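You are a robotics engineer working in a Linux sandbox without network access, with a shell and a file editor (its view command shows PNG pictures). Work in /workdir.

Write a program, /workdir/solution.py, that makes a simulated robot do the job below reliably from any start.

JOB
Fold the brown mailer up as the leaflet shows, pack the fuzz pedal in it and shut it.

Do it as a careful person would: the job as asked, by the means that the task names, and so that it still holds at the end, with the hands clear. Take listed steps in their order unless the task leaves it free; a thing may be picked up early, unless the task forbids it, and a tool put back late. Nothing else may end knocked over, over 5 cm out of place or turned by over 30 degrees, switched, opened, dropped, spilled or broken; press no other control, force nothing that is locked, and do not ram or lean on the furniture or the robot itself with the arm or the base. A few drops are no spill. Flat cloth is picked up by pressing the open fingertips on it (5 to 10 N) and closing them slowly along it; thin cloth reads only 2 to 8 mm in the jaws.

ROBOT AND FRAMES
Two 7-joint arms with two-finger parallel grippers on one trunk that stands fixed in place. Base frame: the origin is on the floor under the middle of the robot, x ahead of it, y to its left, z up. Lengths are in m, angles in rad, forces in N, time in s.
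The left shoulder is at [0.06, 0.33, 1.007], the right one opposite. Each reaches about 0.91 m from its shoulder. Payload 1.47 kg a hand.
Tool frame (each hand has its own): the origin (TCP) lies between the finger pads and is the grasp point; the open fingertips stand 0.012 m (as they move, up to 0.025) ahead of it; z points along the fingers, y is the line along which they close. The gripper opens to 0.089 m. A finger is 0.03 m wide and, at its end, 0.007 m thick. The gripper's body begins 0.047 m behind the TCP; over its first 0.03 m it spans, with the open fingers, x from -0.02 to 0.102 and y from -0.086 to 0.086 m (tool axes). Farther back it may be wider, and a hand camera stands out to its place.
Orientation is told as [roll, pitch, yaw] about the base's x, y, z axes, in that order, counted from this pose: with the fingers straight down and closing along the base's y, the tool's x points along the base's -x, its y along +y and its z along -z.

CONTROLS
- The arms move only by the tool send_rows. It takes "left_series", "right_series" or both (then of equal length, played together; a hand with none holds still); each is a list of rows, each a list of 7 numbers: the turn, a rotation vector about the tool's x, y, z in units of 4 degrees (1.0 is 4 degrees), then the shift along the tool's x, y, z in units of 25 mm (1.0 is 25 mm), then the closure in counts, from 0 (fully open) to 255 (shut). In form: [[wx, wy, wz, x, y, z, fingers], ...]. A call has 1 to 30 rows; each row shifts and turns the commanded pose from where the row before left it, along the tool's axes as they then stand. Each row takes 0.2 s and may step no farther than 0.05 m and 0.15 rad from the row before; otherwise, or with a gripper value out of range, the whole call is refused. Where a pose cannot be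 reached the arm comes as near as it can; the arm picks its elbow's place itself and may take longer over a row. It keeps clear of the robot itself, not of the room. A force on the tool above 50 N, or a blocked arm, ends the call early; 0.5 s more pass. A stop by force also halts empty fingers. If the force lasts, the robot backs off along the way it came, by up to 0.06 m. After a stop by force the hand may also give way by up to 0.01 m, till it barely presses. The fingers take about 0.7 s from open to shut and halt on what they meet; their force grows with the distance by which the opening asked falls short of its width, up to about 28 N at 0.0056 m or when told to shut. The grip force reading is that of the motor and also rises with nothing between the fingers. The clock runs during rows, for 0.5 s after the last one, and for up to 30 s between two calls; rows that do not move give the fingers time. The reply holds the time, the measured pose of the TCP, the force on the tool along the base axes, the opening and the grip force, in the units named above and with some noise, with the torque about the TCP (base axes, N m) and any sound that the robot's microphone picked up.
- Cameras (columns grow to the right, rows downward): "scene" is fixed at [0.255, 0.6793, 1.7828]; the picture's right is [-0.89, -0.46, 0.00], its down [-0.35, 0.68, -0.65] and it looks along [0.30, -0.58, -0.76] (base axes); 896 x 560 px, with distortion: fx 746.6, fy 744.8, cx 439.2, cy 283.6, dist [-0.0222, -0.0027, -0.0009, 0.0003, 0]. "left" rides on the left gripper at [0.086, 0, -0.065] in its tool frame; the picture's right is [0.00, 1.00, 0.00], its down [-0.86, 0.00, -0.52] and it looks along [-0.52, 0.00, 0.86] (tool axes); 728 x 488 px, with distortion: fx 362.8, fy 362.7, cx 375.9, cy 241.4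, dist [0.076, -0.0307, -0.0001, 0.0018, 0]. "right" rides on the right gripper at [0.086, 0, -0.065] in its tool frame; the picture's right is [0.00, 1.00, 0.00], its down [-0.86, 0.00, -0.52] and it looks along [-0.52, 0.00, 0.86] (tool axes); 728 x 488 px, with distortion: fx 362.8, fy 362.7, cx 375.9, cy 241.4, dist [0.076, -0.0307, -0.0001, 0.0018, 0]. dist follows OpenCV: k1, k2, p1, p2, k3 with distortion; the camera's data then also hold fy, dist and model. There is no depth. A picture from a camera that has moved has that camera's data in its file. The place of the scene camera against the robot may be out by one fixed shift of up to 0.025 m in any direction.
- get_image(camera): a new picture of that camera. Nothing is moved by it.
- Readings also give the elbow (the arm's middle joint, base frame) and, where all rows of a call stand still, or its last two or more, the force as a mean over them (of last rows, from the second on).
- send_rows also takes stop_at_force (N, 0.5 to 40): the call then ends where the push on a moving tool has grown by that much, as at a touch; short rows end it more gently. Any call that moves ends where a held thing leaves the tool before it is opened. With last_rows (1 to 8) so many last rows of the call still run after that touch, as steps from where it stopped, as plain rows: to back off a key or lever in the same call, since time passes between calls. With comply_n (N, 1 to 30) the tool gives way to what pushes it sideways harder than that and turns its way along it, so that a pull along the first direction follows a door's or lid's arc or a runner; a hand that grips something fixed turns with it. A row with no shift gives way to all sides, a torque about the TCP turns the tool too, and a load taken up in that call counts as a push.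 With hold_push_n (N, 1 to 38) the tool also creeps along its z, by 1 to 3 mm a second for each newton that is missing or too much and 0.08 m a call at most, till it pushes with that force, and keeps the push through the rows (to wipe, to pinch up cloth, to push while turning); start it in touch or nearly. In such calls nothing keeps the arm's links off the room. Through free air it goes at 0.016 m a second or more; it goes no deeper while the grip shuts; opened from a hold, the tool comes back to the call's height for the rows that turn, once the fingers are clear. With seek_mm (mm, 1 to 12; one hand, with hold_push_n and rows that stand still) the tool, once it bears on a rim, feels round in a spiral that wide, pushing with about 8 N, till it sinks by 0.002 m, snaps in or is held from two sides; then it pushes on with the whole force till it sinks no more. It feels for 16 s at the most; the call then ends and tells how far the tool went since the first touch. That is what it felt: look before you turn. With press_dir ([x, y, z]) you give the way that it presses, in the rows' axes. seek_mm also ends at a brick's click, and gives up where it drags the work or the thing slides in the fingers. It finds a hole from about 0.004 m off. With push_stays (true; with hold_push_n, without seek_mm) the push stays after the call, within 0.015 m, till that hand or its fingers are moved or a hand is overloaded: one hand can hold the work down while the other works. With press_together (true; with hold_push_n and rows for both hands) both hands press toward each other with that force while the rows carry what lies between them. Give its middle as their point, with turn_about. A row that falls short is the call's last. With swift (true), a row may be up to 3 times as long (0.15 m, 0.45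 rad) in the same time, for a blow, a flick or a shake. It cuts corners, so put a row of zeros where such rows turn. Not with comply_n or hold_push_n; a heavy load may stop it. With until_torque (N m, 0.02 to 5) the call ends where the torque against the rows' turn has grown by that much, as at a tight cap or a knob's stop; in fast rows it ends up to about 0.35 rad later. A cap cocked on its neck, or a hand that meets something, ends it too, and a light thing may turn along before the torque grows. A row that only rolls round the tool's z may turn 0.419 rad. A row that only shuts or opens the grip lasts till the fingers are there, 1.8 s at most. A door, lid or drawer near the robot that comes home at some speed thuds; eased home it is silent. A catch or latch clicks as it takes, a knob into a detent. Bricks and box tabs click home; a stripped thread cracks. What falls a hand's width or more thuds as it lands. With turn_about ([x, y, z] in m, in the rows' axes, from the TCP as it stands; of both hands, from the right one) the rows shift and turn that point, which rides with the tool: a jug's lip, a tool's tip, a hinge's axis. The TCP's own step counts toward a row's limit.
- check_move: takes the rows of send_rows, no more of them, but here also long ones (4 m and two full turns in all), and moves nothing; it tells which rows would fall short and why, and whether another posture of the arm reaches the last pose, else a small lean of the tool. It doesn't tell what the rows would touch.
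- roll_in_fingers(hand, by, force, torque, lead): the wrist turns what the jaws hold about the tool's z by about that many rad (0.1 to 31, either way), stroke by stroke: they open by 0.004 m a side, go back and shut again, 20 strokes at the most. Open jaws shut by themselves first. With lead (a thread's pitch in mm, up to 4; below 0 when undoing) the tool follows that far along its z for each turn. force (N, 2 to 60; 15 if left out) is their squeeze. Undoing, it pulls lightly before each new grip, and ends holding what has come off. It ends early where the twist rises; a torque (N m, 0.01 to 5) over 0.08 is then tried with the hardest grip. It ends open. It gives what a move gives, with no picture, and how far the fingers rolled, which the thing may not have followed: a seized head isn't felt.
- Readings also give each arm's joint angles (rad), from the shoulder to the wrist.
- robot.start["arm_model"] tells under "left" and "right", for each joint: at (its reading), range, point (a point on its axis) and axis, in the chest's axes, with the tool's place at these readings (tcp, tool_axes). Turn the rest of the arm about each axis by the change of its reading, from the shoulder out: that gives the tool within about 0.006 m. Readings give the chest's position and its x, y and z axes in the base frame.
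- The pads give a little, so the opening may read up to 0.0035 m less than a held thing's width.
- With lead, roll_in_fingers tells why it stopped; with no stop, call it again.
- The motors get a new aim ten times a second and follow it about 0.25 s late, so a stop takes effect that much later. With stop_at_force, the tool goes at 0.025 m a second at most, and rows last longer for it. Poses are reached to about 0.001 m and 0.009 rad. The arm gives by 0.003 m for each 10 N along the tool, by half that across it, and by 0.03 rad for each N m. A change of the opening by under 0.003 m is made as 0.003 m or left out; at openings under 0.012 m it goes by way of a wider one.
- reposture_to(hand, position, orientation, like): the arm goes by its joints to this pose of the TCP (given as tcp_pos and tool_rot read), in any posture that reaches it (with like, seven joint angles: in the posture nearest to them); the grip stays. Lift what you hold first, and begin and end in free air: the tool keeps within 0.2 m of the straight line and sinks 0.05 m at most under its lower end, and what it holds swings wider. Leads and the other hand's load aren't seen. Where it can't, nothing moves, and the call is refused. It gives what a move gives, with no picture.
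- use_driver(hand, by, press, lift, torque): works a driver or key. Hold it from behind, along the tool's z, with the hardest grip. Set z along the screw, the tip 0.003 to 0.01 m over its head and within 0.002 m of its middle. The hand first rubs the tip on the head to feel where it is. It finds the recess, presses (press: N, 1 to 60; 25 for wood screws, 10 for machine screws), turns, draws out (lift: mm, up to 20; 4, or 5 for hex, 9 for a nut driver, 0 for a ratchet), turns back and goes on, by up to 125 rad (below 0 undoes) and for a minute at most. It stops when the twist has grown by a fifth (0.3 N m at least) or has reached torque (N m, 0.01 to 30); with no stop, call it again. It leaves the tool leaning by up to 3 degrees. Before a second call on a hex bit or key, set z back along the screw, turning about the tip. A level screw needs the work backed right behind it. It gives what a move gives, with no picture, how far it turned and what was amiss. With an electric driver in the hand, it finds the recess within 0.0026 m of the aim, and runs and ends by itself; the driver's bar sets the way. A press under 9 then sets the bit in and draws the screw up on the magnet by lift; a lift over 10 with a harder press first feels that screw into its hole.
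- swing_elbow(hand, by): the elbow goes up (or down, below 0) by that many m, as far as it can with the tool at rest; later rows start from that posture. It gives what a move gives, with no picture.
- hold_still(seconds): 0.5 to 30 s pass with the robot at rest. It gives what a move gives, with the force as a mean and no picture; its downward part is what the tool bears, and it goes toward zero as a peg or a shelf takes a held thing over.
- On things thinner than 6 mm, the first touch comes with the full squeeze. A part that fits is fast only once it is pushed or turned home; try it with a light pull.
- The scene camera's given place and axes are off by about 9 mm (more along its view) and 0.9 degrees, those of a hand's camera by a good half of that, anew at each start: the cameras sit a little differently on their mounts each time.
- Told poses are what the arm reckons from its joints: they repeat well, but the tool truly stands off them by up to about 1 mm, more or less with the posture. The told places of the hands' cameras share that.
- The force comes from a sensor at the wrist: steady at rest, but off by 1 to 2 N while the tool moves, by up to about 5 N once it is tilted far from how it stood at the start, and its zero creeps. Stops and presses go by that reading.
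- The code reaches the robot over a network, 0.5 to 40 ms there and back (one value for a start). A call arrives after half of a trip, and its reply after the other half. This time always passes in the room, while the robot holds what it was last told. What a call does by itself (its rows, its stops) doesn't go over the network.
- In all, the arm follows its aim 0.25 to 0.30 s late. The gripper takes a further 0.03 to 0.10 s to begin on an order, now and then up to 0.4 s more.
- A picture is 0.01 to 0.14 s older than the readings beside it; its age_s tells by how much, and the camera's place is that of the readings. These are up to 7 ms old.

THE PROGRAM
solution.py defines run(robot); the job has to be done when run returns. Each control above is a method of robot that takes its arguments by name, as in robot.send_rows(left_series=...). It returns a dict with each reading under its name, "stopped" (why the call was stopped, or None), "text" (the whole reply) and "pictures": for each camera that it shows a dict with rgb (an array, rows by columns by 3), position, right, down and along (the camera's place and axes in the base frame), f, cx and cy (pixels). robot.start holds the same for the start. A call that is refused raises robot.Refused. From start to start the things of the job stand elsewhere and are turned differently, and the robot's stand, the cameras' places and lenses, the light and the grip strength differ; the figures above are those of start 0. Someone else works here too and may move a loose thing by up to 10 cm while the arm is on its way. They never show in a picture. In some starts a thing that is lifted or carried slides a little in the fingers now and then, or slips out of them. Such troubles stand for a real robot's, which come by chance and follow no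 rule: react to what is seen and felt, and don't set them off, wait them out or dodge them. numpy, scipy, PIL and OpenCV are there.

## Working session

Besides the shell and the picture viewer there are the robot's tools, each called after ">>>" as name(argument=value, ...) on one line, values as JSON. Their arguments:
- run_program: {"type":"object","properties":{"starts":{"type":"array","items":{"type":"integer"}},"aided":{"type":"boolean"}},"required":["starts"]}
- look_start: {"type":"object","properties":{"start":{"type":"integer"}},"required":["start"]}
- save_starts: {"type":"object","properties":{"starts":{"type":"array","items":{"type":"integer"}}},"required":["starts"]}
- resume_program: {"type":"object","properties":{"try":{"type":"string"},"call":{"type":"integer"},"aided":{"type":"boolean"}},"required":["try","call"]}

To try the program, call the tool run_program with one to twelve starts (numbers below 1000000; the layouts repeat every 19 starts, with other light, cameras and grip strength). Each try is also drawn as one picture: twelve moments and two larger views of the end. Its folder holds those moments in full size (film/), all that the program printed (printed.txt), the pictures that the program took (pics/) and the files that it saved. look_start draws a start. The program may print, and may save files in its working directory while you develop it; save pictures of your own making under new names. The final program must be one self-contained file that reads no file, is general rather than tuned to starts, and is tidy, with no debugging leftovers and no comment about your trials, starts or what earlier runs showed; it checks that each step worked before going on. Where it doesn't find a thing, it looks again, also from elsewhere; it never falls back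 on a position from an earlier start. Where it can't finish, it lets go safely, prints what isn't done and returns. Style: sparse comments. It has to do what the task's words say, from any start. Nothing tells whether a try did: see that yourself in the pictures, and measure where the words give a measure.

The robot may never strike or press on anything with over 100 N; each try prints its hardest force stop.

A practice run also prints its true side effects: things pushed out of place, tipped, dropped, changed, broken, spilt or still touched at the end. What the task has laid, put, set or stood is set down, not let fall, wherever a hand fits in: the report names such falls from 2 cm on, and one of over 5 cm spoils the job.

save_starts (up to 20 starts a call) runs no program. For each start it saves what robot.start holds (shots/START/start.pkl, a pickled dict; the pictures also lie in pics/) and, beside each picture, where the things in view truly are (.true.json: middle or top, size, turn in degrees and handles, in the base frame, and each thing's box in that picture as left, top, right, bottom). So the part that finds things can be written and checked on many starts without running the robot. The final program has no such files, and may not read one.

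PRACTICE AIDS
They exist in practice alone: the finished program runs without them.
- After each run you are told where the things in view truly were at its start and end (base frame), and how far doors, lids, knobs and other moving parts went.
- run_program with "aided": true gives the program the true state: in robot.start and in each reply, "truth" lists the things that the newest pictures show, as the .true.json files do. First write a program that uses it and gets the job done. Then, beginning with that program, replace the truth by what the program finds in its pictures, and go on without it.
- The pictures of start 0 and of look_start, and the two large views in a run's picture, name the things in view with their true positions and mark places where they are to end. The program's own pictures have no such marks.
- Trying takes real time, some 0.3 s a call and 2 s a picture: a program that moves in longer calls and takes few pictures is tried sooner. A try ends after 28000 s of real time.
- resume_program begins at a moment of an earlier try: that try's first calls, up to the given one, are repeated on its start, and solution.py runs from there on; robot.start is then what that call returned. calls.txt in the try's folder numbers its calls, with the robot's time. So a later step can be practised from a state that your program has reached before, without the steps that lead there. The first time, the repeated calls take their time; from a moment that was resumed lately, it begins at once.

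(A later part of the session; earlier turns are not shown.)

```bash
cd /workdir && cat src/y_log.py src/z5.py src/z6.py dev/t4.py dev/mj.py dev/lg.py dev/jl.py dev/jq.py dev/k1.py
```

```text
import sys, pickle, json
KEYS = {'front wall': 'front', 'back wall': 'back', 'lid': 'lid', 'tuck flap': 'tuck'}
for s_, n_ in HAND.items():
    KEYS.update({n_ + ' ' + a.replace('wing', 'lid wing'): (a, s_) for a in ('wing', 'front ear', 'back ear', 'outer wall', 'wall top', 'inner wall')})
def short(k): return k[0].upper() if isinstance(k, str) else HAND[k[1]][0] + {'wall top': 'T'}.get(k[0], k[0][0].upper())
KNOWN = {}; LOG = open('log.txt', 'w')
def log(*a): print(*a, file=LOG, flush=True)
def note_truth(r):
    t = r.get('truth') or []
    for x in (t['things'] if isinstance(t, dict) else t): KNOWN[x['name']] = x
def true_state():
    m = KNOWN['brown mailer']
    return dict(x=m['centre'][0], y=m['centre'][1], yaw=m['yaw'], **{}) | {v: KNOWN['brown mailer ' + k]['now'] for k, v in KEYS.items() if 'brown mailer ' + k in KNOWN}
class Spy:
    """dev only: logs calls, truth changes and joints"""
    def __init__(s, robot):
        s.r = robot; s.start = dict(robot.start); s.n = 0; s.last = {}; s.Refused = robot.Refused; s.fn = None; s.q = []; s.line = []; s.fmax = {}; s.t = 0; s.pics = []
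        if not s.start.get('arm_model'): s.start['arm_model'] = pickle.load(open('/workdir/shots/0/start.pkl', 'rb'))['arm_model']
        note_truth(s.start)
    def step(s):
        f = sys._getframe(2); names = []
        while f:
            if isinstance(f.f_locals.get('self'), Job): names.append(f.f_code.co_name)
            f = f.f_back
        names = [n for n in names if n not in ('make_tray', 'work', 'attempt', 'crease', 'checked', 'close', '<lambda>', 'square_up', 'begin')][::-1]
        if len(names) > 1 and names[0] in ('lay_out', 'pack') and names[1] not in ('home', 'shot', 'carry', 'release'): return names[1]
        return names[0] if names else '-'
    def flush(s):
        if s.fn: log(f'{s.n0}-{s.n} t{s.t:.0f} {s.fn}:', ' '.join(s.line), '| F', *[f'{h[0]}{v:.0f}' for h, v in s.fmax.items()])
        s.line = []; s.fmax = {}; s.n0 = s.n + 1
    def __getattr__(s, name):
        def call(**k):
            fn = s.step()
            if fn != s.fn: s.flush(); s.fn = fn
            r = getattr(s.r, name)(**k)
            if name == 'check_move':
                if 'short' in r['text']: s.line.append('{' + re.sub(r' \(1 is at the shoulder\)|hand would fall short|row [\d, ]+', '', r['text'])[:90] + '}')
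                return r
            s.n += 1; note_truth(r); s.t = r.get('time_s', s.t)
            ch = []
            if name == 'get_image': s.pics.append(s.n)
            if 'brown mailer' in KNOWN:
                for key, v in true_state().items():
                    if key in CREASES and abs(v - s.last.get(key, 0)) > 6: ch.append(f'{short(key)}{v:.0f}'); s.last[key] = v
                m = KNOWN['brown mailer']; b = np.r_[np.array(m['centre']) * 1000, m['yaw']]
                if np.abs(b - s.last.get('b', 0)).max() > 2.1: ch.append('@%.0f,%.0f,%.0f/%.0f' % tuple(b)); s.last['b'] = b
            if 'fuzz pedal' in KNOWN:
                m = KNOWN['fuzz pedal']; b = np.r_[np.array(m['centre']) * 1000, m['yaw'], m['tilt']]
                if np.abs(b - s.last.get('p', 0)).max() > 3: ch.append('P%.0f,%.0f,%.0f/%.0f/%.0f' % tuple(b)); s.last['p'] = b
            for h in HAND.values():
                if (h + '_series' in k and name == 'send_rows') or k.get('hand') == h:
                    s.fmax[h] = max(s.fmax.get(h, 0), norm(r[h + '_contact_force']))
                    s.q.append((s.n, fn, h, *[np.round(r[h + a], 4).tolist() for a in ('_tcp_pos', '_tool_rot', '_joint angles', '_contact_force', '_grip_width')]))
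            keep = [l for l in r.get('text', '').split('\n') if l and not l.startswith(('left_', 'right_', 'chest', 'time_s', 'left joints allow', 'right joints allow'))]
            if keep and name != 'get_image': ch.append('<' + ('touch' if 'as much as was asked' in ' '.join(keep) else ' | '.join(keep)[:110]) + '>')
            if ch: s.line.append(f'[{s.n}]' + ','.join(ch))
            return r
        return call
    def done(s):
        s.flush(); json.dump(s.q, open('q.json', 'w'))
def trial(robot, body):
    spy = Spy(robot); job = Job(spy); eyes = job.eyes; looks = []
    fm, fp, cal, settle = eyes.find_mailer, eyes.find_pedal, eyes.calibrate, eyes.settle; Q = []
    def err(doubt=()):
        if 'brown mailer' not in KNOWN: return ''
        t = true_state(); e = eyes.state
        return '%.0f,%.0f/%.1f' % (1000 * (e['x'] - t['x']), 1000 * (e['y'] - t['y']), wrap(e['yaw'] - t['yaw'])) + ''.join(
            f' {short(k)}={e[k]:.0f}({t[k]:.0f})' for k in CREASES if k in t and (k in doubt or (isinstance(k, str) and abs(e[k] - t[k]) > 3.5)))
    def settle2(*a): r = settle(*a); Q.append(r[0]); return r
    def keep(kind, shots, before, doubt=()):
        looks.append(dict(n=spy.n, kind=kind, calls=spy.pics[-len(shots):], sides=[s.side for s in shots], before=before, after=dict(eyes.state), doubt=list(doubt), truth=true_state() if KNOWN else None,
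                          mat=eyes.mat, edge=eyes.edge, white=eyes.white, cal=eyes.calibrated, pedal=eyes.pedal and (eyes.pedal.origin, eyes.pedal.yaw), job=(job.pinned, job.holder, job.held and (job.held.origin, job.held.R), job.wall, job.packed), aim=dict(job.bot.aim)))
        pickle.dump(looks, open('looks.pkl', 'wb'))
    def fm2(shots, doubt=(), **k):
        Q.clear(); b = dict(eyes.state); ok = fm(shots, doubt, **k); spy.line.append(f'(q{max(Q):.2f}{"*" * (len(Q) > 1)} {err(doubt)})'); keep('m', shots, b, doubt); return ok
    def fp2(shots):
        ok = fp(shots); p = KNOWN.get('fuzz pedal')
        spy.line.append('(p-)' if not ok else '(p%.0f,%.0f/%.0f)' % (*(1000 * (eyes.pedal.origin - p['centre'])[:2]), wrap(2 * (eyes.pedal.yaw - p['yaw'])) / 2) if p else '(p)'); return ok
    def cal2(shots):
        b = dict(eyes.state); cal(shots); spy.line.append(f'(cal{len(shots)} {eyes.calibrated} {err()} z{eyes.state["z"]:.4f} edge{eyes.edge:.3f})'); keep('c', shots, b)
    eyes.find_mailer, eyes.find_pedal, eyes.calibrate, eyes.settle = fm2, fp2, cal2, settle2
    def print2(*a): spy.line.append('!!' + ' '.join(map(str, a))[:200]); sys.stdout.write(f'[{spy.n}] ' + ' '.join(map(str, a))[:200] + '\n')
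    globals()['print'] = lambda *a, **k: __import__('builtins').print(*a, **k) if k else print2(*a)
    try: body(job); print('END ok', spy.t)
    except Trouble as e: print('TROUBLE', e)
    finally: spy.done()
def run(robot): trial(robot, lambda j: j.work())
def run(robot): trial(robot, lambda j: j.attempt('lay out', j.lay_out))
import sys,time,os,pickle,numpy as np,cv2
os.makedirs('/tmp/w%s'%sys.argv[1],exist_ok=True); os.chdir('/tmp/w%s'%sys.argv[1])
M={}; exec(open('/workdir/dev/mj.py').read(),M); Rot=M['Rot']; mujoco=M['mujoco']
k=int(sys.argv[1]); edge,ym,m,yaw,p,py=pickle.load(open('/workdir/dev/layouts.pkl','rb'))[k]
src=open('/workdir/dev/mj.py').read().replace('size="0.046 0.022 0.0155"','size="0.045 0.0215 0.0105"').replace("{pedal[1]} 0.7456","{pedal[1]} 0.7436").replace("abs(s.width(h)-(0.044 if","abs(s.width(h)-(0.043 if")
src=src.replace('<geom name="table#"','<geom priority="1" friction="0.33" name="table#"')
M={}; exec(src,M)
class R(M['Fake']):
    def get_image(s,camera):
        p,Rt=s.pose(camera); m,d=s.m,s.d; pos=p+Rt@[0.086,0,-0.065]; C=Rt@np.array([[0,1,0],[-0.857,0,-0.515],[-0.515,0,0.857]]).T
        tp=pos+[0.002,-0.002,0.001]@Rt.T
        v,u=np.mgrid[:488*2,:728*2]; ray=np.stack([((u-0.5)/2-376)/363,((v-0.5)/2-241)/363,np.ones(u.shape)],-1)@C.T; g=tp+ray*((0.73-tp[2])/np.minimum(ray[...,2:],-1e-3))
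        im=np.zeros(u.shape+(3,),np.uint8)+np.uint8([130,118,104]); im[(g[...,0]>edge+0.004)&(g[...,1]>ym-0.25)]=200
        im[(g[...,0]>edge+0.024)&(g[...,0]<edge+0.424)&(abs(g[...,1]-ym)<0.226)]=(70,95,120); F=[]
        for i in range(1,m.ngeom):
            kk=m.geom_dataid[i]; vv=m.mesh_vert[m.mesh_vertadr[kk]:][:m.mesh_vertnum[kk]] if kk>=0 else np.array([[a,b,e] for a in(-1,1) for b in(-1,1) for e in(-1,1)])*m.geom_size[i]
            w=(vv@d.geom_xmat[i].reshape(3,3).T+d.geom_xpos[i]-tp)@C; n=s.names[i]
            if w[:,2].min()<0.02: continue
            hand=n.split()[-1] in('tip','finger') or not n.islower()
            F.append((-(np.linalg.norm(w,axis=1).mean() if hand else 5 if n!='pedal' else 2),i,cv2.convexHull(np.int32(8*(2*(w[:,:2]/w[:,2:]*363+(376,241))+0.5))),(30,30,30) if hand else (180,102,60) if n=='pedal' else (150,127,101)))
        for _,_,h,c in sorted(F,key=lambda f:f[:2]): cv2.fillConvexPoly(im,h,c,shift=3)
        im=cv2.resize(im,(728,488),interpolation=cv2.INTER_AREA); s.last=im
        return {'truth':s.truth(),'pictures':{camera:dict(rgb=im,position=pos,right=C[:,0],down=C[:,1],along=C[:,2],f=363,fy=363,cx=376,cy=241,dist=[0]*5)}}
    def reposture_to(s,hand,position,orientation,like):
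        Rg=M['rot_of'](orientation); p0,R0,g=s.cmd[hand]
        s.run({hand:(np.array(position),Rg,g)},2.0); s.run({},0.3); s.q[hand],e=s.arm[hand].ik(np.array(position),Rg,np.array(like),40,0.3); return s.reply()
    def check_move(s,**k):
        (h,rows),=k.items(); h=h[:-7]; p,Rt,_=s.cmd[h]; q=s.q[h]
        for r in np.array(rows):
            p=p+Rt@r[3:6]*0.025; Rt=Rt@Rot.from_rotvec(np.radians(4*r[:3])).as_matrix()
            if np.hypot(*(p-0.25*Rt[:,2]-[0.06,0.33 if h=='left' else -0.33,0])[:2])>0.705: return {'text':'short: stretched'}
        return {'text':''}
G={}; exec(''.join(open(f'/workdir/src/{n}.py').read().replace('7 < width < 11.5','0 < width < 31.5').replace('bot.clicks > rolled','True') for n in ('a_base','b_see','c_eyes','d_job','y_log',sys.argv[2])),G)
def tele(self,goal):
    a=r.m.jnt_qposadr[r.m.body('floor').jntadr[0]]; r.d.qpos[a:a+2]=goal.origin[:2]; r.d.qpos[a+3:a+7]=np.roll(Rot.from_matrix(goal.R).as_quat(),1); self.fold['z']=0.73
    self.home(-1); self.home(1); self.overlook(1)
G["Job"].slide=tele
def sq(self,side):
    self.begin(side); r.d.qpos[r.a[1]]=np.pi/2; r.lock.add(1); r.run({},0.5)
G["Job"].square_back=sq
t=time.time(); r=R(x=m[0],y=m[1],yaw=yaw,edge=edge+0.004,pedal=(*p,py),start=k)
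try: G['run'](r)
finally: print(time.time()-t); r.snap('end'); r.save(); cv2.imwrite('/workdir/dbg/last.png',r.last[...,::-1])
"""rough offline stand-in: python dev/mj.py prog.py"""
import numpy as np, mujoco, pickle, cv2, sys
from scipy.spatial.transform import Rotation as Rot
exec(open('/workdir/dev/core.py').read()); exec(open('/workdir/dev/kin.py').read())
EAR=[(0,-25),(41,-25),(41,10),(15,26),(0,26)]
WING=[(0,3),(14,5),(28,12),(39,24),(46.5,40),(46.5,63),(12,79),(0,79)]
GRIPPED=('front wall','tuck flap','pedal')
rect=lambda a,b,c,d:[(a,c),(b,c),(b,d),(a,d)]
def panels():
    P={'front wall':('floor',(0,-44),(-1,0),[rect(-73.3,73.3,-99.5,-45.5)],147),'back wall':('floor',(0,44),(1,0),[rect(-73.3,73.3,45.5,99)],147),
       'lid':('back wall',(0,99),(1,0),[rect(-66,66,100,184)],132),'tuck flap':('lid',(0,184),(1,0),[[(-61,185),(61,185),(61,212),(55,225),(43,230),(-43,230),(-55,225),(-61,212)]],122)}
    for s,n in((1,'right'),(-1,'left')):
        m=lambda poly:[(s*u,v) for u,v in poly]; ax=(0,-s)
        P[n+' outer wall']=('floor',(75.5*s,0),ax,[m(rect(76,131,-45.7,45.7))],88)
        P[n+' wall top']=(n+' outer wall',(131*s,0),ax,[m(rect(131,137.2,-44,44))],88)
        P[n+' inner wall']=(n+' wall top',(137.2*s,0),ax,[m([(137.2,-41.5),(191,-38.5),(191,38.5),(137.2,41.5)]),m(rect(191,194.3,-9,9))],83)
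        P[n+' front ear']=('front wall',(72.3*s,-70),ax,[m([(72.5+a,-72.5-b) for a,b in EAR])],50)
        P[n+' back ear']=('back wall',(72.3*s,70),ax,[m([(72.5+a,72.5+b) for a,b in EAR])],50)
        P[n+' lid wing']=('lid',(64.5*s,140),ax,[m([(64.5+a,99+b) for a,b in WING])],76)
    return P
FLOOR=[rect(-67.5,67.5,-44,44)]+[rect(*sorted((s*67.5,s*75.5)),*sorted((t*10.5,t*44))) for s in(1,-1) for t in(1,-1)]+[rect(*sorted((s*71.5,s*75.5)),-10.5,10.5) for s in(1,-1)]
def build(x,y,yaw,edge,pedal):
    P=panels(); meshes=[]
    def mesh(name,pts): meshes.append(f'<mesh name="m{len(meshes)}" vertex="{" ".join("%.5f"%(c/1000) for p in pts for c in p)}"/>'); return f'<geom name="{name}#{len(meshes)}" type="mesh" mesh="m{len(meshes)-1}" '
    def geoms(n,polys,o): return ''.join(mesh(n,[(u-o[0],v-o[1],z) for u,v in p for z in(-1.5,1.5)])+'density="150"/>' for p in polys)
    def kids(n,o): return ''.join(f'<body name="{k}" pos="{(h[0]-o[0])/1000} {(h[1]-o[1])/1000} 0"><joint name="{k}" axis="{a[0]} {a[1]} 0" armature="2e-5" damping="0.002" frictionloss="{w*0.00008}"/>'+geoms(k,g,h)+kids(k,h)+'</body>' for k,(p,h,a,g,w) in P.items() if p==n)
    box=f'<body name="floor" pos="{x} {y} 0.7316" euler="0 0 {yaw}"><freejoint/>'+geoms('floor',FLOOR,(0,0))+kids('floor',(0,0))+'</body>'
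    hands=eq=act=''
    for i,h in enumerate(HANDS):
        c=f'contype="{2<<i}" conaffinity="{1|(4>>i)}" mass="0.05"/>'
        cube=lambda n,x0,x1,y0,y1,d0,d1: mesh(h+' '+n,[(x,y,24.4-d) for x in(x0,x1) for y in(y0,y1) for d in(d0,d1)])+c
        prof=lambda n,s,pts: mesh(h+' '+n,[(x,s*y,24.4-d) for x in(-15,15) for y,d in pts])+c
        f=''.join(f'<body name="{h}{s}"><joint name="{h}{s}" type="slide" axis="0 {s} 0" damping="30" armature="0.3"/>'+prof('tip',s,[(0,0),(4.5,0),(6,2),(6,40),(0,40)])+prof('finger',s,[(1,9),(6,9),(12,12),(12,48),(1,48)])+prof('LINK',s,[(10,46),(14,46),(48,62),(48,75),(10,75)])+'</body>' for s in(1,-1))
        hands+=f'<body name="{h}" pos="0.4 {0.3-0.6*i} 1.1"><freejoint name="{h}"/><inertial pos="0 0 0" mass="1" diaginertia="0.01 0.01 0.01"/>'+cube('BODY',-27,27,-55,55,72,130)+cube('WRIST',-38,38,-42,42,130,300)+cube('BOX',-60,-27,-18,18,110,155)+cube('CAM',72,108,-17,17,90,125)+cube('CAMARM',27,80,-8,8,125,160)+f+'</body>'
        eq+=f'<joint joint1="{h}1" joint2="{h}-1"/><exclude body1="{h}1" body2="{h}-1"/>'
        act+=f'<position name="{h}" joint="{h}1" kp="10000" forcerange="-56 56"/>'
    ex=''.join('<exclude'+e.split('/>')[0]+'/>' for e in eq.split('<exclude')[1:]); eq=''.join('<joint'+e.split('/>')[0]+' solref="0.004 1"/>' for e in eq.split('<joint')[1:])
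    eq+=''.join(f'<weld name="{h} {k}" body1="{h}" body2="{k}" active="false" solref="0.004 1" solimp="0.995 0.999 0.001" torquescale="0.05"/>' for h in HANDS for k in GRIPPED)
    return mujoco.MjModel.from_xml_string(f'''<mujoco><option timestep="0.002" integrator="implicitfast" cone="elliptic" impratio="3"><flag multiccd="enable"/></option><default><geom friction="0.4" solref="0.005 1" solimp="0.97 0.995 0.001"/></default><asset>{"".join(meshes)}</asset><worldbody>
    <geom name="table#" type="box" size="0.4 0.6 0.02" pos="{edge+0.4} 0.2 0.71"/>{box}
    <body name="pedal" pos="{pedal[0]} {pedal[1]} 0.7456" euler="0 0 {pedal[2]}"><freejoint/><geom name="pedal#" type="box" size="0.046 0.022 0.0155" mass="0.15" friction="0.7"/></body>{hands}</worldbody><contact>{ex}</contact><equality>{eq}</equality><actuator>{act}</actuator></mujoco>'''),P
def seg(a,b,c,d):
    t=np.linspace(0,1,8)[:,None]; return np.linalg.norm((a+t*(b-a))[:,None]-(c+t*(d-c))[None],axis=2).min()
class Fake:
    class Refused(Exception): pass
    def __init__(s,x=0.39,y=-0.03,yaw=-90,edge=0.33,pedal=(0.633,-0.2,-163),angles={},noise=0,seed=0,start=0):
        s.m,s.P=build(x,y,yaw,edge,pedal); s.d=mujoco.MjData(s.m); m,d=s.m,s.d
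        st=pickle.load(open(f'/workdir/shots/{start}/start.pkl','rb')); s.st0={k:st[k] for k in('arm_model','chest position')}
        s.arm={h:Arm(st['arm_model'][h],np.array(st['chest position'])) for h in HANDS}; s.q={h:np.array(st[h+'_joint angles']) for h in HANDS}
        s.cmd={h:[np.array(st[h+'_tcp_pos']),rot_of(st[h+'_tool_rot']),0] for h in HANDS}
        s.j=np.array([m.joint(k).id for k in s.P]); s.a=m.jnt_qposadr[s.j]; s.My=np.array([p[4] for p in s.P.values()])*0.0012
        s.lock=set(); s.ix={k:i for i,k in enumerate(s.P)}; s.peak=np.zeros(len(s.j)); s.set=np.zeros(len(s.j)); s.rng=np.random.default_rng(seed); s.noise=noise
        for i,k in enumerate(s.P):
            if k in angles: a=angles[k]; a=a if isinstance(a,tuple) else (a,a,2*abs(a)); d.qpos[s.a[i]]=rad(a[0]); s.set[i]=rad(a[1]); s.peak[i]=rad(a[2])
        for h in HANDS:
            a=m.jnt_qposadr[m.joint(h).id]; p,R,g=s.cmd[h]; d.qpos[a:a+3]=p; d.qpos[a+3:a+7]=np.roll(Rot.from_matrix(R).as_quat(),1)
            for t in(1,-1): d.qpos[m.jnt_qposadr[m.joint(f'{h}{t}').id]]=0.0444
            va=m.jnt_dofadr[m.joint(h).id]; m.dof_damping[va:va+3]=120; m.dof_damping[va+3:va+6]=1.5
        s.names=[m.geom(i).name.split('#')[0] for i in range(m.ngeom)]; s.F={}; s.hits={}; s.quiet=False; s.frames=[]
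        mujoco.mj_forward(m,d); s.run({},0.5); s.start=s.reply()
    def width(s,h): return 2*s.d.qpos[s.m.jnt_qposadr[s.m.joint(h+'1').id]]
    def shift(s,h): w=max(s.width(h),0)*1000; return (24.4-(12.3+np.sqrt(55.0**2-(w/2-9)**2)-42.04))/1000
    def pose(s,h): b=s.d.body(h); R=b.xmat.reshape(3,3).copy(); return b.xpos+R[:,2]*s.shift(h),R
    def run(s,goal,T):
        m,d=s.m,s.d; n=int(T/0.004); c0={h:list(s.cmd[h]) for h in HANDS}; rv={h:rotvec(c0[h][1].T@goal[h][1]) for h in goal}
        ids={h:m.body(h).id for h in HANDS}
        for i in range(1,n+1):
            for k,h in enumerate(HANDS):
                if h in goal: a=np.linalg.norm(rv[h]); s.cmd[h]=[c0[h][0]+(goal[h][0]-c0[h][0])*i/n,c0[h][1]@rodrigues(rv[h]/(a+1e-12),a*i/n),c0[h][2]+np.clip(goal[h][2]-c0[h][2],-i*1.5,i*1.5)]
                p,R,g=s.cmd[h]; b=ids[h]; R0=d.xmat[b].reshape(3,3); e=p-d.xpos[b]-R0[:,2]*s.shift(h); E=R@R0.T
                s.F[h]=-2200*e; d.xfrc_applied[b,:3]=2200*e+vec(0,0,9.81*m.body_subtreemass[b]); d.xfrc_applied[b,3:]=30*0.5*vec(E[2,1]-E[1,2],E[0,2]-E[2,0],E[1,0]-E[0,1])
                d.ctrl[k]=0.0444*(1-g/255) if g<254 else -0.003*(s.width(h)>0.0005)
            th=d.qpos[s.a]; s.peak=np.maximum(s.peak,abs(th)); e=np.maximum(rad(13),0.48*s.peak); s.set=np.clip(s.set,th-e,th+e)
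            m.jnt_stiffness[s.j]=s.My*np.interp(s.peak,[1.2,2.4],[1,0.75])/e; m.qpos_spring[s.a]=s.set
            if i%10==0:
                for w in (0,1):
                    if th[w]>rad(87) and any(th[s.ix[n+' inner wall']]+th[s.ix[n+' wall top']]>rad(170) for n in HANDS): s.lock.add(w)
                for z in HANDS:
                    if th[s.ix[z+' inner wall']]+th[s.ix[z+' wall top']]>rad(172) and th[s.ix[z+' outer wall']]>rad(80): s.lock|={s.ix[z+k] for k in (' inner wall',' wall top',' outer wall')}
            for w in s.lock: m.jnt_stiffness[s.j[w]]=2; m.qpos_spring[s.a[w]]=np.pi/2
            mujoco.mj_step(m,d,2)
            if i%10==0:
                f=np.zeros(6)
                for h in HANDS:
                    for k in GRIPPED:
                        e=m.equality(h+' '+k).id; kb=m.body(k).id
                        on={m.geom_bodyid[c.geom1]+m.geom_bodyid[c.geom2]-kb for c in d.contact[:d.ncon] if kb in(m.geom_bodyid[c.geom1],m.geom_bodyid[c.geom2])}
                        if s.cmd[h][2]<254: d.eq_active[e]=0
                        elif not d.eq_active[e] and {m.body(h+'1').id,m.body(h+'-1').id}<=on and abs(s.width(h)-(0.044 if k=='pedal' else 0.003))<0.0008:
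                            A,B=d.body(h),d.body(k); RA=A.xmat.reshape(3,3); RB=B.xmat.reshape(3,3)
                            m.eq_data[e,:3]=RB.T@(A.xpos-B.xpos); m.eq_data[e,3:6]=0; m.eq_data[e,6:10]=np.roll(Rot.from_matrix(RA.T@RB).as_quat(),1); d.eq_active[e]=1
                for c in range(d.ncon):
                    a,b=s.names[d.contact[c].geom1],s.names[d.contact[c].geom2]
                    if not(a.islower() and b.islower()) or ('table' in a and ('tip' in b or 'finger' in b)):
                        mujoco.mj_contactForce(m,d,c,f); s.hits[a+'~'+b]=max(s.hits.get(a+'~'+b,0),f[0])
    def kin(s,goal):
        for h in goal:
            q,e=s.arm[h].ik(*goal[h][:2],s.q[h],14,0.3); s.q[h]=q
            if e>0.002: s.hits[h+' REACH mm']=max(s.hits.get(h+' REACH mm',0),e*1000)
            if abs(q[6])>4.5: s.hits[h+' Q7']=max(s.hits.get(h+' Q7',0),abs(q[6]))
        L={}
        for h in HANDS:
            p,R,P,A=s.arm[h].fk(s.q[h]); L[h]=[(P[3],P[5]),(P[5],p-0.25*R[:,2]),(p-0.25*R[:,2],p-0.14*R[:,2])]; w=p-0.25*R[:,2]
            if h in goal and np.linalg.norm(w-P[1])<0.225: s.hits[h+' FOLDED cm']=max(s.hits.get(h+' FOLDED cm',0),22.5-100*np.linalg.norm(w-P[1]))
        g=min(seg(*a,*b) for a in L['left'] for b in L['right'])
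        if g<0.13: s.hits['ARMS within 13, cm']=max(s.hits.get('ARMS within 13, cm',0),13-100*g)
    def truth(s):
        d=s.d; o=[]
        for n,k in(('brown mailer','floor'),('fuzz pedal','pedal')):
            R=d.body(k).xmat.reshape(3,3); o.append({'name':n,'centre':np.round(d.body(k).xpos,4).tolist(),'yaw':np.degrees(np.arctan2(R[1,0],R[0,0])),'tilt':round(np.degrees(np.arccos(min(1,R[2,2]))))})
        e=s.rng.uniform(-1,1,3)*s.noise/1000*vec(1,1,0); o[0]['centre']=(o[0]['centre']+e).round(4).tolist()
        for i,k in enumerate(s.P): o.append({'name':'brown mailer '+k,'now':np.degrees(d.qpos[s.a[i]]),'pivot':d.body(k).xpos+e})
        return o
    def reply(s,stopped=None):
        r=dict(s.st0,time_s=round(s.d.time,1),stopped=stopped,truth=s.truth(),text='',pictures={})
        for h in HANDS:
            p,R=s.pose(h); r.update({h+'_tcp_pos':p,h+'_tool_rot':rpy_of(R),h+'_contact_force':s.F[h].round(1),h+'_grip_width':round(s.width(h),4),h+'_joint angles':s.q[h],h+'_torque':np.zeros(3)})
        if s.hits and not s.quiet: r['text']='!! '+', '.join(f'{k} {v:.1f}' for k,v in s.hits.items())
        s.hits={}
        return r
    def send_rows(s,left_series=None,right_series=None,stop_at_force=None,**k):
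        S={h:r for h,r in zip(HANDS,(left_series,right_series)) if r}; F0=dict(s.F); stop=None
        for i in range(len(next(iter(S.values())))):
            goal={}
            for h,r in S.items():
                r=np.array(r[i]); p,R,g=s.cmd[h]; assert np.linalg.norm(r[3:6])<=2.001 and np.linalg.norm(r[:3])*rad(4)<=0.1501
                goal[h]=(p+R@r[3:6]*0.025,R@turn(r[:3],rad(4)),r[6])
            s.kin(goal)
            if stop_at_force:
                c0={h:list(s.cmd[h]) for h in S}; n=int(max(np.linalg.norm(goal[h][0]-c0[h][0]) for h in S)/0.0008)+1
                for j in range(1,n+1):
                    s.run({h:(c0[h][0]+(goal[h][0]-c0[h][0])*j/n,c0[h][1]@turn(rotvec(c0[h][1].T@goal[h][1]),j/n),goal[h][2]) for h in S},max(0.2/n,0.06))
                    if max(np.linalg.norm(s.F[h]-F0[h]) for h in S)>stop_at_force+2: stop='stopped in row %d: as much as was asked'%(i+1); break
            else: s.run(goal,0.2)
            if max(np.linalg.norm(s.F[h]) for h in S)>60: stop='force'; s.hits['FORCE STOP']=60
            if stop: break
        s.run({h:tuple(s.cmd[h][:2])+(goal[h][2],) for h in S},0.5)
        if stop:
            for h in S: s.cmd[h][:2]=s.pose(h)
        return s.reply(stop)
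    def check_move(s,**k): return {'text':''}
    def hold_still(s,seconds): s.run({},seconds); return s.reply()
    def get_image(s,camera): return {'truth':s.truth(),'pictures':{camera:None}}
    def snap(s,tag='',views=((-60,25),(0,0))):
        from scipy.spatial import ConvexHull
        m,d=s.m,s.d; c=d.body('floor').xpos+vec(0,0,0.07); out=[]
        for az,el in views:
            V=turn(Z,rad(az-90))@turn(X,rad(90-el)); im=np.full((300,330,3),255,np.uint8); faces=[]
            for g in range(1,m.ngeom):
                k=m.geom_dataid[g]; v=m.mesh_vert[m.mesh_vertadr[k]:][:m.mesh_vertnum[k]] if k>=0 else np.array([[a,b,e] for a in(-1,1) for b in(-1,1) for e in(-1,1)])*m.geom_size[g]
                w=(v@d.geom_xmat[g].reshape(3,3).T+d.geom_xpos[g]-c)@V; n=s.names[g]
                hand=n.split()[-1] in('tip','finger') or not n.islower()
                faces.append((w[:,2].mean(),cv2.convexHull(np.int32(w[:,:2]*(900,-900)+(165,170))),((90,60,60) if 'left' in n else (60,60,110)) if hand else (0,120,255) if n=='pedal' else (110,160,200)))
            for z,p,col in sorted(faces,key=lambda f:f[0]):
                ov=im.copy(); cv2.fillPoly(ov,[p],col); im=cv2.addWeighted(ov,0.55,im,0.45,0); cv2.polylines(im,[p],True,(0,0,0),1)
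            cv2.putText(im,tag,(3,12),0,0.45,(0,0,255),1); out.append(im)
        s.frames.append(np.hstack(out))
    def save(s,name='/workdir/dbg/mj.png',cols=2):
        f=s.frames+[s.frames[0]*0]*(-len(s.frames)%cols); cv2.imwrite(name,np.vstack([np.hstack(f[i:i+cols]) for i in range(0,len(f),cols)]))
import sys,re
run,pat=sys.argv[1],sys.argv[2]; w=int(sys.argv[3]) if len(sys.argv)>3 else 600
import glob
for d in sorted(glob.glob(f'/workdir/runs/{run}' + ('' if 'start' in run else '_start*')), key=lambda s:int(s.split('start')[-1])):
    print('==',d.split('/')[-1])
    for l in open(d+'/log.txt'):
        if re.search(pat,l.split(':')[0]) or (pat=='!!' and '!!' in l):
            l=re.sub(r'<stopped in row \d+ \(\w+ hand\): the held thing left the tool[^>]*>','<lost>',l).replace('no clear posture reaches','ncp')
            print(l.strip()[:w])
import sys,json,numpy as np
for n,fn,h,p,r,j,f,w in json.load(open(f'/workdir/runs/{sys.argv[1]}/q.json')):
    if int(sys.argv[2])<=n<=int(sys.argv[3]) and h[0] in sys.argv[4]: print(n,fn[:9],h[0],*np.round(np.array(p)*1000).astype(int),'|',*np.degrees(r).round().astype(int),'|',*np.round(j,1),'|',*np.round(f).astype(int),'|',round(w*1000))
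import sys,json,glob,pickle,numpy as np
m=pickle.load(open('/workdir/shots/0/start.pkl','rb'))['arm_model']; R=np.array(m['right']['range']); 
if len(sys.argv)<3: print(R.round(2).tolist())
for d in sorted(glob.glob(f'/workdir/runs/{sys.argv[1]}*'), key=lambda s:int(s.split('start')[-1])):
    q=json.load(open(d+'/q.json')); out={}
    for n,fn,h,p,r,j,f,w in q:
        j=np.array(j); mg=np.minimum(j-R[:,0],R[:,1]-j)
        for i in np.flatnonzero(mg<0.25):
            k=(fn,h[0],i+1)
            if k not in out or mg[i]<out[k][0]: out[k]=(mg[i],j[i],n)
    print(d.split('/')[-1],' '.join(f'{k[0]}/{k[1]}q{k[2]}={v[1]:.2f}@{v[2]}' for k,v in out.items()))
import json,pickle,numpy as np
G={}; exec(open('/workdir/src/a_base.py').read(),G); globals().update(G)
st=pickle.load(open('/workdir/shots/0/start.pkl','rb')); arm={h:Arm(st['arm_model'][h],np.array(st['chest position'])) for h in ('left','right')}
def pose(p,r): return np.array(p),Rotation.from_euler('xyz',r).as_matrix()@DOWN
def null(a,q):
    p,R,pts,d=a.forward(q); J=np.vstack([np.cross(d,p-pts).T,0.3*d.T]); return np.linalg.svd(J)[2][-1]
if __name__=='__main__':
  for s in (8,0):
    L=json.load(open(f'/workdir/runs/040_start{s}/q.json')); last={}; k=0
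    for n,fn,h,p,r,j,f,w in L:
        if h in last and fn in('see','fold_ears','fold_back','crease_back'):
            q0=last[h]; a=arm[h]; q1=np.array(j); p0,R0=a.forward(q0)[:2]; p1,R1=a.forward(q1)[:2]; rv=rotvec(R0.T@R1); q=q0
            if 0.03<norm(p1-p0) and norm(rv)<0.05 and k<22:
                for t in np.linspace(0,1,12)[1:]: q=a.follow(q,(p0+(p1-p0)*t,R0@spin(rv*t)))
                e0=a.forward(q)[2][3]; e1=a.forward(q1)[2][3]; k+=1
                print(s,n,fn[:8],h[0],q1.round(1),'dq',(q1-q).round(2),'elbow',e1.round(2),'d',(1000*(e1-e0)).round())
        last[h]=np.array(j)
```

```bash
cd /workdir && python - <<'E'
import pickle,numpy as np
st=pickle.load(open('shots/0/start.pkl','rb'))
for h in ('left','right'):
    m=st['arm_model'][h]
    for k in m: print(h,k,np.round(m[k],3).tolist() if k!='note' else m[k])
L=pickle.load(open('dev/layouts.pkl','rb'))
for i,l in enumerate(L): print(i,[np.round(x,3).tolist() for x in l])
E
python dev/jq.py 040; nproc; free -g
```

```text
left at [0.5, -0.076, 0.026, 2.038, 0.002, 1.181, -2.617]
left range [[-3.054, 3.054], [-2.025, 2.059], [-3.054, 3.054], [-0.052, 3.159], [-3.054, 3.054], [-1.658, 3.107], [-3.054, 3.054]]
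left point [[0.06, 0.33, 0.0], [0.06, 0.33, 0.0], [0.04, 0.341, 0.292], [0.086, 0.314, 0.296], [0.385, 0.141, 0.237], [0.385, 0.141, 0.237], [0.451, 0.103, 0.14]]
left axis [[0.0, 0.0, -1.0], [0.48, 0.878, 0.0], [0.067, -0.036, -0.997], [0.502, 0.865, 0.002], [-0.8, 0.464, 0.381], [0.501, 0.865, -0.0], [0.001, -0.0, 1.0]]
[[-3.05, 3.05], [-2.02, 2.06], [-3.05, 3.05], [-0.05, 3.16], [-3.05, 3.05], [-1.66, 3.11], [-3.05, 3.05]]
040_start0 fold_ears/lq1=2.85@163 fold_ears/rq7=3.05@175 roll/rq7=-2.83@190 roll/lq1=2.85@194 open_lid/lq1=2.92@278 open_lid/lq7=-2.93@278 fold_tuck/rq1=2.87@325 let_go/rq1=2.82@338
040_start2 
040_start4 crease_back/rq7=3.06@75 crease_back/rq1=2.90@85 see/rq1=2.86@93 fold_back/rq1=2.89@116 fold_ears/rq7=2.99@216 see/rq7=-2.86@223 roll/rq7=3.06@244 roll/lq1=3.04@249 roll/lq7=3.06@309 let_go/lq7=3.06@274 open_lid/lq7=2.89@335 see/lq7=3.06@341
040_start8 crease_back/rq7=2.96@94
040_start11 fold_ears/lq4=2.93@207 fold_ears/rq6=-1.66@212 see/rq6=-1.55@229 roll/rq6=-1.52@252 pack/rq6=-1.52@326
040_start13 
040_start15 crease_back/rq7=3.06@86 crease_back/rq1=2.90@96 see/rq1=2.87@104 fold_back/rq1=2.88@127 fold_ears/rq7=2.98@228 see/rq7=-2.83@235 roll/rq7=3.06@256 pick/rq1=3.08@338 pack/rq1=3.06@342 let_go/rq1=3.06@344
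040_start17 fold_ears/lq1=2.81@171 fold_ears/rq7=3.06@184 roll/lq1=2.84@205 roll/rq7=3.06@227 shut/rq1=3.00@436 shut/rq7=3.08@466 let_go/rq1=3.06@444 let_go/rq7=3.07@443
2
               total        used        free      shared  buff/cache   available
Mem:               3           0           3           0           0           3
Swap:              0           0           0Traceback (most recent call last):
  File "<stdin>", line 5, in <module>
    return _wrapfunc(a, 'round', decimals=decimals, out=out)
    return _wrapit(obj, method, *args, **kwds)
    result = getattr(arr, method)(*args, **kwds)
numpy._core._exceptions._UFuncOutputCastingError: Cannot cast ufunc 'multiply' output from dtype('float64') to dtype('bool') with casting rule 'same_kind'
```

```bash
cd /workdir && python dev/lg.py 040_start17 '.' 420
```

```text
== 040_start17
1-6 t7 survey: [1]@537,-110,732/-98,P686,-204,748/-141/0 (q0.73* -3,-2/0.3) (p1,-5/-1) | F l0 r0
7-24 t43 clear_way: {right : (: the arm is stretched; short by 0.092 m and 0.035 rad; ncp } {right : (: joint 7 at its end; short by 0.019 m and 0.314 rad; ncp th} (p-1,1/-1) [15]P685,-203,763/-142/0 [16]P662,157,764/-150/0 [18]P662,157,746/-150/0,<touch> (p-1,0/-2) (q0.75 -3,1/0.2) (p-) | F l0 r2
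25-40 t72 slide: [26]<touch> [28]@445,-15,731/-95 (q0.78* -2,3/-0.2) (p-) [34]<touch> [36]@425,1,731/-92 (q0.76 2,-1/-0.4) (p-) | F r9
41-60 t110 lay_out: (cal6 True -1,0/-0.5 z0.7299 edge0.345) (p-) | F r0 l0
61-86 t164 crease_back: (q0.65 -2,-0/-0.6) {right : (: joint 2, 7 at its end; short by 0.002 m and 0.209 rad; another posture of the a} [71]B79,L6,@471,-1,782/-92 [72]B35,@437,0,758/-92 [78]@426,0,732/-92 | F l23 r8
87-91 t169 see: (q0.55 -1,0/0.2 B=34(33)) | F r0
92-98 t188 fold_front: [93]L0 [94]F133,@429,-1,731/-90 [95]F141,lF-12,rF-12 [96]F73,lF-1,rF-1 | F r9
99-103 t194 see: (q0.67 -1,-0/-0.4 F=74(73)) | F r0
104-119 t227 fold_back: (q0.73 -1,1/-0.4) [116]B137,L16 [117]B69,L3 | F l21 r2
120-124 t232 see: (q0.61 -0,0/-0.5 B=71(69)) | F r1
125-155 t294 fold_ears: (q0.61 -1,0/-0.5) [136]@444,8,731/-90 (q0.55 1,-0/0.1) [144]lF132 [145]lF153 [146]lF80 [151]lB124 [152]lB146 [153]lB76 | F r4 l4
156-160 t299 see: (q0.60 2,-1/-0.0 lF=76(80) lB=74(76)) | F l1
161-191 t372 fold_ears: (q0.69 2,-0/-0.1) (q0.64 -1,0/-0.1) [178]B62 [180]rF132 [181]rF156 [182]rF82 [187]B72,rB124 [188]B66,rB142 [189]rB74 | F r2 l3
192-200 t404 see: (q0.62 -1,0/-0.1 rF=77(82) rB=73(74)) | F r0
201-263 t520 roll: [203]F65,@443,8,753/-90 [205]F73,rO12,rT8,rI7,@445,7,732/-90 [206]rO54 [207]F90 [208]rF90,rB90,rO90 [209]rT43 [211]rT100,rI34 [212]rT72,rI108 [213]rI101 [214]rT78 [216]rT90,rI89,<heard: click> (q0.48 -1,1/0.0) (q0.62 -1,-0/0.0) (q0.54 -0,1/0.0) [243]@443,5,747/-90 [245]lO12,lT7,lI6,@444,6,732/-90 [246]lO53 [248]lF90,lB90,lO90 [249]lT44,lI13 [251]lT100,lI37 [252]lT70,lI110 [253]lT77,lI102 [256]lT87,
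264-270 t546 square_back: [267]B78,L28 [268]B89,L12 | F l2
271-275 t555 see: (q0.33* -1,1/0.0 B=98(89) L=0(12)) | F l1
276-282 t576 open_lid: [279]L-91 [280]L-48 | F l2
283-287 t582 see: (q0.50 3,0/0.5 L=-43(-48)) | F l1
288-294 t596 pack:  | F r1 l1
295-298 t603 pick: (p-1,1/0) [297]P723,127,745/-150/0 [298]P730,125,745/-150/0,<touch> !!Could not yet pack the pedal: a finger has landed on something beside the pedal | F l3
299-304 t611 let_go:  | F l1 r0
305-306 t613 pack:  | F r0 l1
307-316 t627 pick: (p-4,0/-0) (p-1,1/1) [316]<lost> !!Could not yet pack the pedal: the left hand was stopped: stopped in row 2 (left hand): the held thing left the tool; the commanded pose is now the measured one | F l1
317-323 t639 let_go:  | F l1 r0
324-325 t640 pack:  | F r0 l1
326-332 t652 pick: (p-0,1/0) [332]P728,127,760/-149/0 | F l1
333-337 t664 pack: [333]P443,166,767/-89/0 [334]P443,166,821/-89/0 [335]P445,6,822/-89/0 (q0.36 -1,2/0.3 L=-43(-48)) [337]P441,7,761/-89/0 | F l1
338-341 t671 set_down: [339]P441,7,749/-89/0,<touch> | F l1
342-342 t673 pack:  | F l1
343-347 t678 see: (q0.69 -3,1/0.3) (p-0,-0/-1) | F l1
348-368 t721 fold_tuck: (q0.80 -2,-0/0.3) [355]@441,6,731/-90 (q0.65 -2,1/0.1) [364]T103 [365]T54 | F r3 l8
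369-373 t727 see: (q0.71 -0,1/0.2 T=50(52)) | F l1
374-383 t757 fold_wing: [377]L-26,lW76 [378]lW84 [379]L-47,lW168 [381]lW95 | F l6
384-388 t766 see: (q0.69 -1,1/0.2 lW=94(95)) | F l1
389-415 t821 fold_wing: (q0.63 -0,-0/0.2) (q0.62 -2,0/-0.2) [408]L-27,rW72 [409]rW79 [410]L-46,rW166,<lost> [413]rW96 | F r3 l3
416-420 t830 see: (q0.65 -1,0/0.2 rW=94(96)) | F r1
421-437 t865 shut: (q0.77 -1,0/0.2) [433]T61 [434]L39,T52 [435]L45 [436]T110 [437]T100,<right hand out of reach, approached as far as the arm can: row 10 (row 10: joint 1, 7 at its end (1 is at the > !!Could not yet shut the lid: the right hand was stopped: out of reach | F l13 r4
438-447 t881 let_go: [438]<lost> [440]L51,T93,@444,7,731/-89 [443]T82 [444]L15,T60 | F l1 r2
448-452 t890 see: (q0.84 -2,-1/-0.5 F=90(90) B=91(91) L=14(15) T=60(60)) | F r1
453-475 t937 shut: (q0.87 -2,-1/-0.5) [463]L44 [465]T106 [466]L66 [468]L92,T88 [472]<lost> | F r6 l11
476-480 t944 see: (q0.88 -1,-0/0.4 L=90(92) T=90(88)) !!END ok 943.9 | F r0
```

```bash
cd /workdir && python - <<'E'
import pickle,numpy as np
np.set_printoptions(precision=3,suppress=True,linewidth=200)
st=pickle.load(open('shots/0/start.pkl','rb'))
for h in ('left','right'):
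    m=st['arm_model'][h]
    for k in m: print(h,k,m[k])
L=pickle.load(open('dev/layouts.pkl','rb'))
for i,l in enumerate(L): print(i,[np.round(x,3).tolist() for x in l])
for k in range(0,19,3):
    st=pickle.load(open(f'shots/{k}/start.pkl','rb')); print(k,st['chest position'],st['chest axes'],st['left_tcp_pos'],st['right_tcp_pos'])
E
grep -h "short" runs/040_start*/log.txt | grep -o "{[^}]*}" | sed 's/short by.*//' | sort | uniq -c | sort -rn | head -30; ls runs/040_start4; head -c 1500 runs/040_start4/calls.txt
```

```text
left at [0.50021, -0.0761, 0.02583, 2.03785, 0.00227, 1.18072, -2.61677]
left range [[-3.05433, 3.05433], [-2.02458, 2.05949], [-3.05433, 3.05433], [-0.05236, 3.15905], [-3.05433, 3.05433], [-1.65806, 3.10669], [-3.05433, 3.05433]]
left point [[0.06, 0.33, 0.0], [0.06, 0.33, 0.0], [0.0405, 0.3407, 0.2922], [0.0857, 0.3144, 0.2961], [0.3852, 0.1407, 0.2373], [0.3852, 0.1407, 0.2373], [0.4509, 0.1026, 0.1402]]
left axis [[0.0, 0.0, -1.0], [0.4795, 0.8775, 0.0], [0.0667, -0.0364, -0.9971], [0.502, 0.8649, 0.002], [-0.8, 0.4635, 0.3811], [0.5013, 0.8653, -0.0001], [0.0008, -0.0004, 1.0]]
left slides [False, False, False, False, False, False, False]
left tcp [0.4508, 0.1027, -0.0096]
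left tool_axes [[-1.0, 0.0003, 0.0008], [0.0003, 1.0, 0.0004], [-0.0008, 0.0004, -1.0]]
right at [1.13028, -0.47665, -0.82362, 2.12023, -0.35046, 1.37113, -2.70404]
right range [[-3.05433, 3.05433], [-2.02458, 2.05949], [-3.05433, 3.05433], [-0.05236, 3.15905], [-3.05433, 3.05433], [-1.65806, 3.10669], [-3.05433, 3.05433]]
right point [[0.06, -0.33, 0.0], [0.06, -0.33, 0.0], [0.0027, -0.4516, 0.2603], [0.051, -0.4394, 0.2767], [0.3794, -0.3149, 0.2802], [0.3794, -0.3149, 0.2802], [0.4483, -0.2827, 0.1833]]
right axis [[0.0, 0.0, 1.0], [-0.9046, 0.4264, 0.0], [-0.1956, -0.4151, 0.8885], [-0.3368, 0.8793, 0.3366], [0.8877, 0.4158, -0.198], [-0.4242, 0.9056, 0.0001], [0.0004, 0.0003, -1.0]]
right slides [False, False, False, False, False, False, False]
right tcp [0.4483, -0.2826, 0.0335]
right tool_axes [[-1.0, -0.0004, -0.0004], [-0.0004, 1.0, 0.0003], [0.0004, 0.0003, -1.0]]
0 [0.346, -0.007, [0.492, -0.023], -104.0, [0.633, -0.2], -163.0]
1 [0.346, 0.143, [0.459, 0.183], -73.0, [0.682, 0.021], 100.0]
2 [0.296, 0.043, [0.529, 0.031], 141.0, [0.624, -0.17], 11.0]
3 [0.346, 0.093, [0.465, 0.074], -96.0, [0.713, -0.08], -161.0]
4 [0.396, 0.043, [0.563, 0.05], -114.0, [0.676, -0.148], 35.0]
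5 [0.346, 0.043, [0.481, -0.064], -78.0, [0.608, -0.153], 12.0]
6 [0.346, 0.043, [0.534, 0.036], -63.0, [0.727, -0.124], 114.0]
7 [0.396, 0.043, [0.583, 0.098], -55.0, [0.644, -0.131], 76.0]
8 [0.396, 0.193, [0.532, 0.079], -10.0, [0.771, 0.002], -41.0]
9 [0.396, 0.143, [0.574, 0.036], -61.0, [0.769, -0.068], -4.0]
10 [0.396, -0.007, [0.493, -0.113], -102.0, [0.707, -0.193], -35.0]
11 [0.346, 0.093, [0.478, 0.186], 147.0, [0.588, -0.091], -22.0]
12 [0.346, 0.193, [0.567, 0.166], 149.0, [0.773, -0.009], -16.0]
13 [0.296, 0.043, [0.488, -0.015], -78.0, [0.597, -0.142], 108.0]
14 [0.296, 0.043, [0.483, 0.05], -23.0, [0.582, -0.154], -1.0]
15 [0.396, 0.093, [0.522, -0.043], 32.0, [0.79, -0.04], 100.0]
16 [0.346, 0.193, [0.513, 0.227], -97.0, [0.596, 0.067], 15.0]
17 [0.346, -0.007, [0.537, -0.11], -98.0, [0.686, -0.204], -141.0]
18 [0.346, 0.143, [0.528, 0.082], -70.0, [0.656, -0.048], 100.0]
0 [0.0002, 0.0, 1.007] [[1.0, 0.0004, 0.0], [-0.0004, 1.0, 0.0], [0.0, 0.0, 1.0]] [0.4506, 0.1029, 0.9974] [0.4483, -0.2826, 1.0405]
3 [-0.0002, -0.0001, 1.0072] [[1.0, 0.0, 0.0], [0.0, 1.0, 0.0], [0.0, 0.0, 1.0]] [0.446, 0.2422, 1.0072] [0.4606, -0.6555, 0.9943]
6 [-0.0001, -0.0001, 1.0069] [[1.0, 0.0004, 0.0], [-0.0004, 1.0, 0.0], [0.0, 0.0, 1.0]] [0.417, 0.2002, 1.0169] [0.4257, -0.1825, 1.0543]
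9 [0.0002, 0.0001, 1.0071] [[1.0, 0.0004, 0.0], [-0.0004, 1.0, 0.0], [0.0, 0.0, 1.0]] [0.4528, 0.2293, 1.0448] [0.4181, -0.1975, 1.0105]
12 [0.0001, 0.0, 1.0069] [[1.0, 0.0004, 0.0], [-0.0004, 1.0, 0.0], [0.0, 0.0, 1.0]] [0.3693, 0.2782, 1.0766] [0.4811, -0.1098, 1.0184]
15 [0.0001, -0.0001, 1.007] [[1.0, 0.0004, 0.0], [-0.0004, 1.0, 0.0], [0.0, 0.0, 1.0]] [0.5401, 0.1917, 0.9871] [0.5699, -0.2903, 0.9686]
18 [0.0, -0.0001, 1.007] [[1.0, 0.0004, 0.0], [-0.0004, 1.0, 0.0], [0.0, 0.0, 1.0]] [0.4674, 0.2404, 0.9962] [0.6095, -0.1942, 0.9808]
     27 {right : (: the arm is stretched; 
     20 {right : (: joint 7 at its end; 
      9 {right : (: joint 2, 7 at its end; 
      8 {right : (: joint 1 at its end; 
      6 {right : (: the arm would meet the robot's body; 
      3 {right : (: joint 1, 7 at its end; 
      1 {right : (: joint 6, 7 at its end; 
      1 {right : (: joint 6 at its end; 
calls.txt
film
film.png
log.txt
looks.pkl
pics
printed.txt
q.json
solution.py
1 1.1 s reposture_to
2 2.2 s send_rows
3 3.5 s reposture_to
4 4.7 s send_rows
5 4.7 s get_image
6 4.8 s get_image
7 10.8 s reposture_to
8 14.5 s reposture_to
9 14.6 s check_move
10 17.7 s send_rows
11 17.7 s get_image
12 19.3 s send_rows
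13 21.3 s send_rows
14 22.8 s send_rows
15 24.3 s send_rows
16 25.3 s send_rows
17 26.9 s send_rows
18 27.9 s send_rows
19 30.2 s send_rows
20 32.1 s send_rows
21 33.4 s send_rows
22 34.1 s reposture_to
23 35.1 s send_rows
24 39.0 s reposture_to
25 40.2 s send_rows
26 43.8 s reposture_to
27 45.6 s send_rows
28 45.6 s get_image
29 45.6 s get_image
30 49.7 s reposture_to
31 49.7 s check_move
32 55.9 s send_rows
33 58.0 s send_rows
34 59.1 s send_rows
35 62.9 s send_rows
36 64.0 s send_rows
37 65.3 s send_rows
38 65.4 s check_move
39 67.5 s send_rows
40 67.5 s get_image
41 69.3 s reposture_to
42 72.2 s reposture_to
43 72.2 s check_move
44 75.5 s send_rows
45 75.6 s get_image
46 75.6 s check_move
47 79.6 s send_rows
48 79.6 s get_image
49 79.7 s check_move
50 83.6 s send_rows
51 83.6 s get_image
52 84.6 s send_rows
53 86.9 s reposture_to
54 89.3 s reposture_to
55 89.4 s check_move
56 92.7 s send_rows
57 92.8 s get_image
58 92.8 s check_move
59 96.8 s send_rows
60 96.8 s get_image
61 96.8 s check_move
62 100.8 s send_rows
63 100.8 s get_image
64 102.2 s send_rows
65 104.6 s reposture_to
66 104.7 s check_move
67 108.1 s send_rows
68 110.7 s send_rows
69 111.9 s send_rows
70 113.0 s send_rows
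71 114.2 s send_rows
72 115.5 s send_rows
73 115.5 s chec
```

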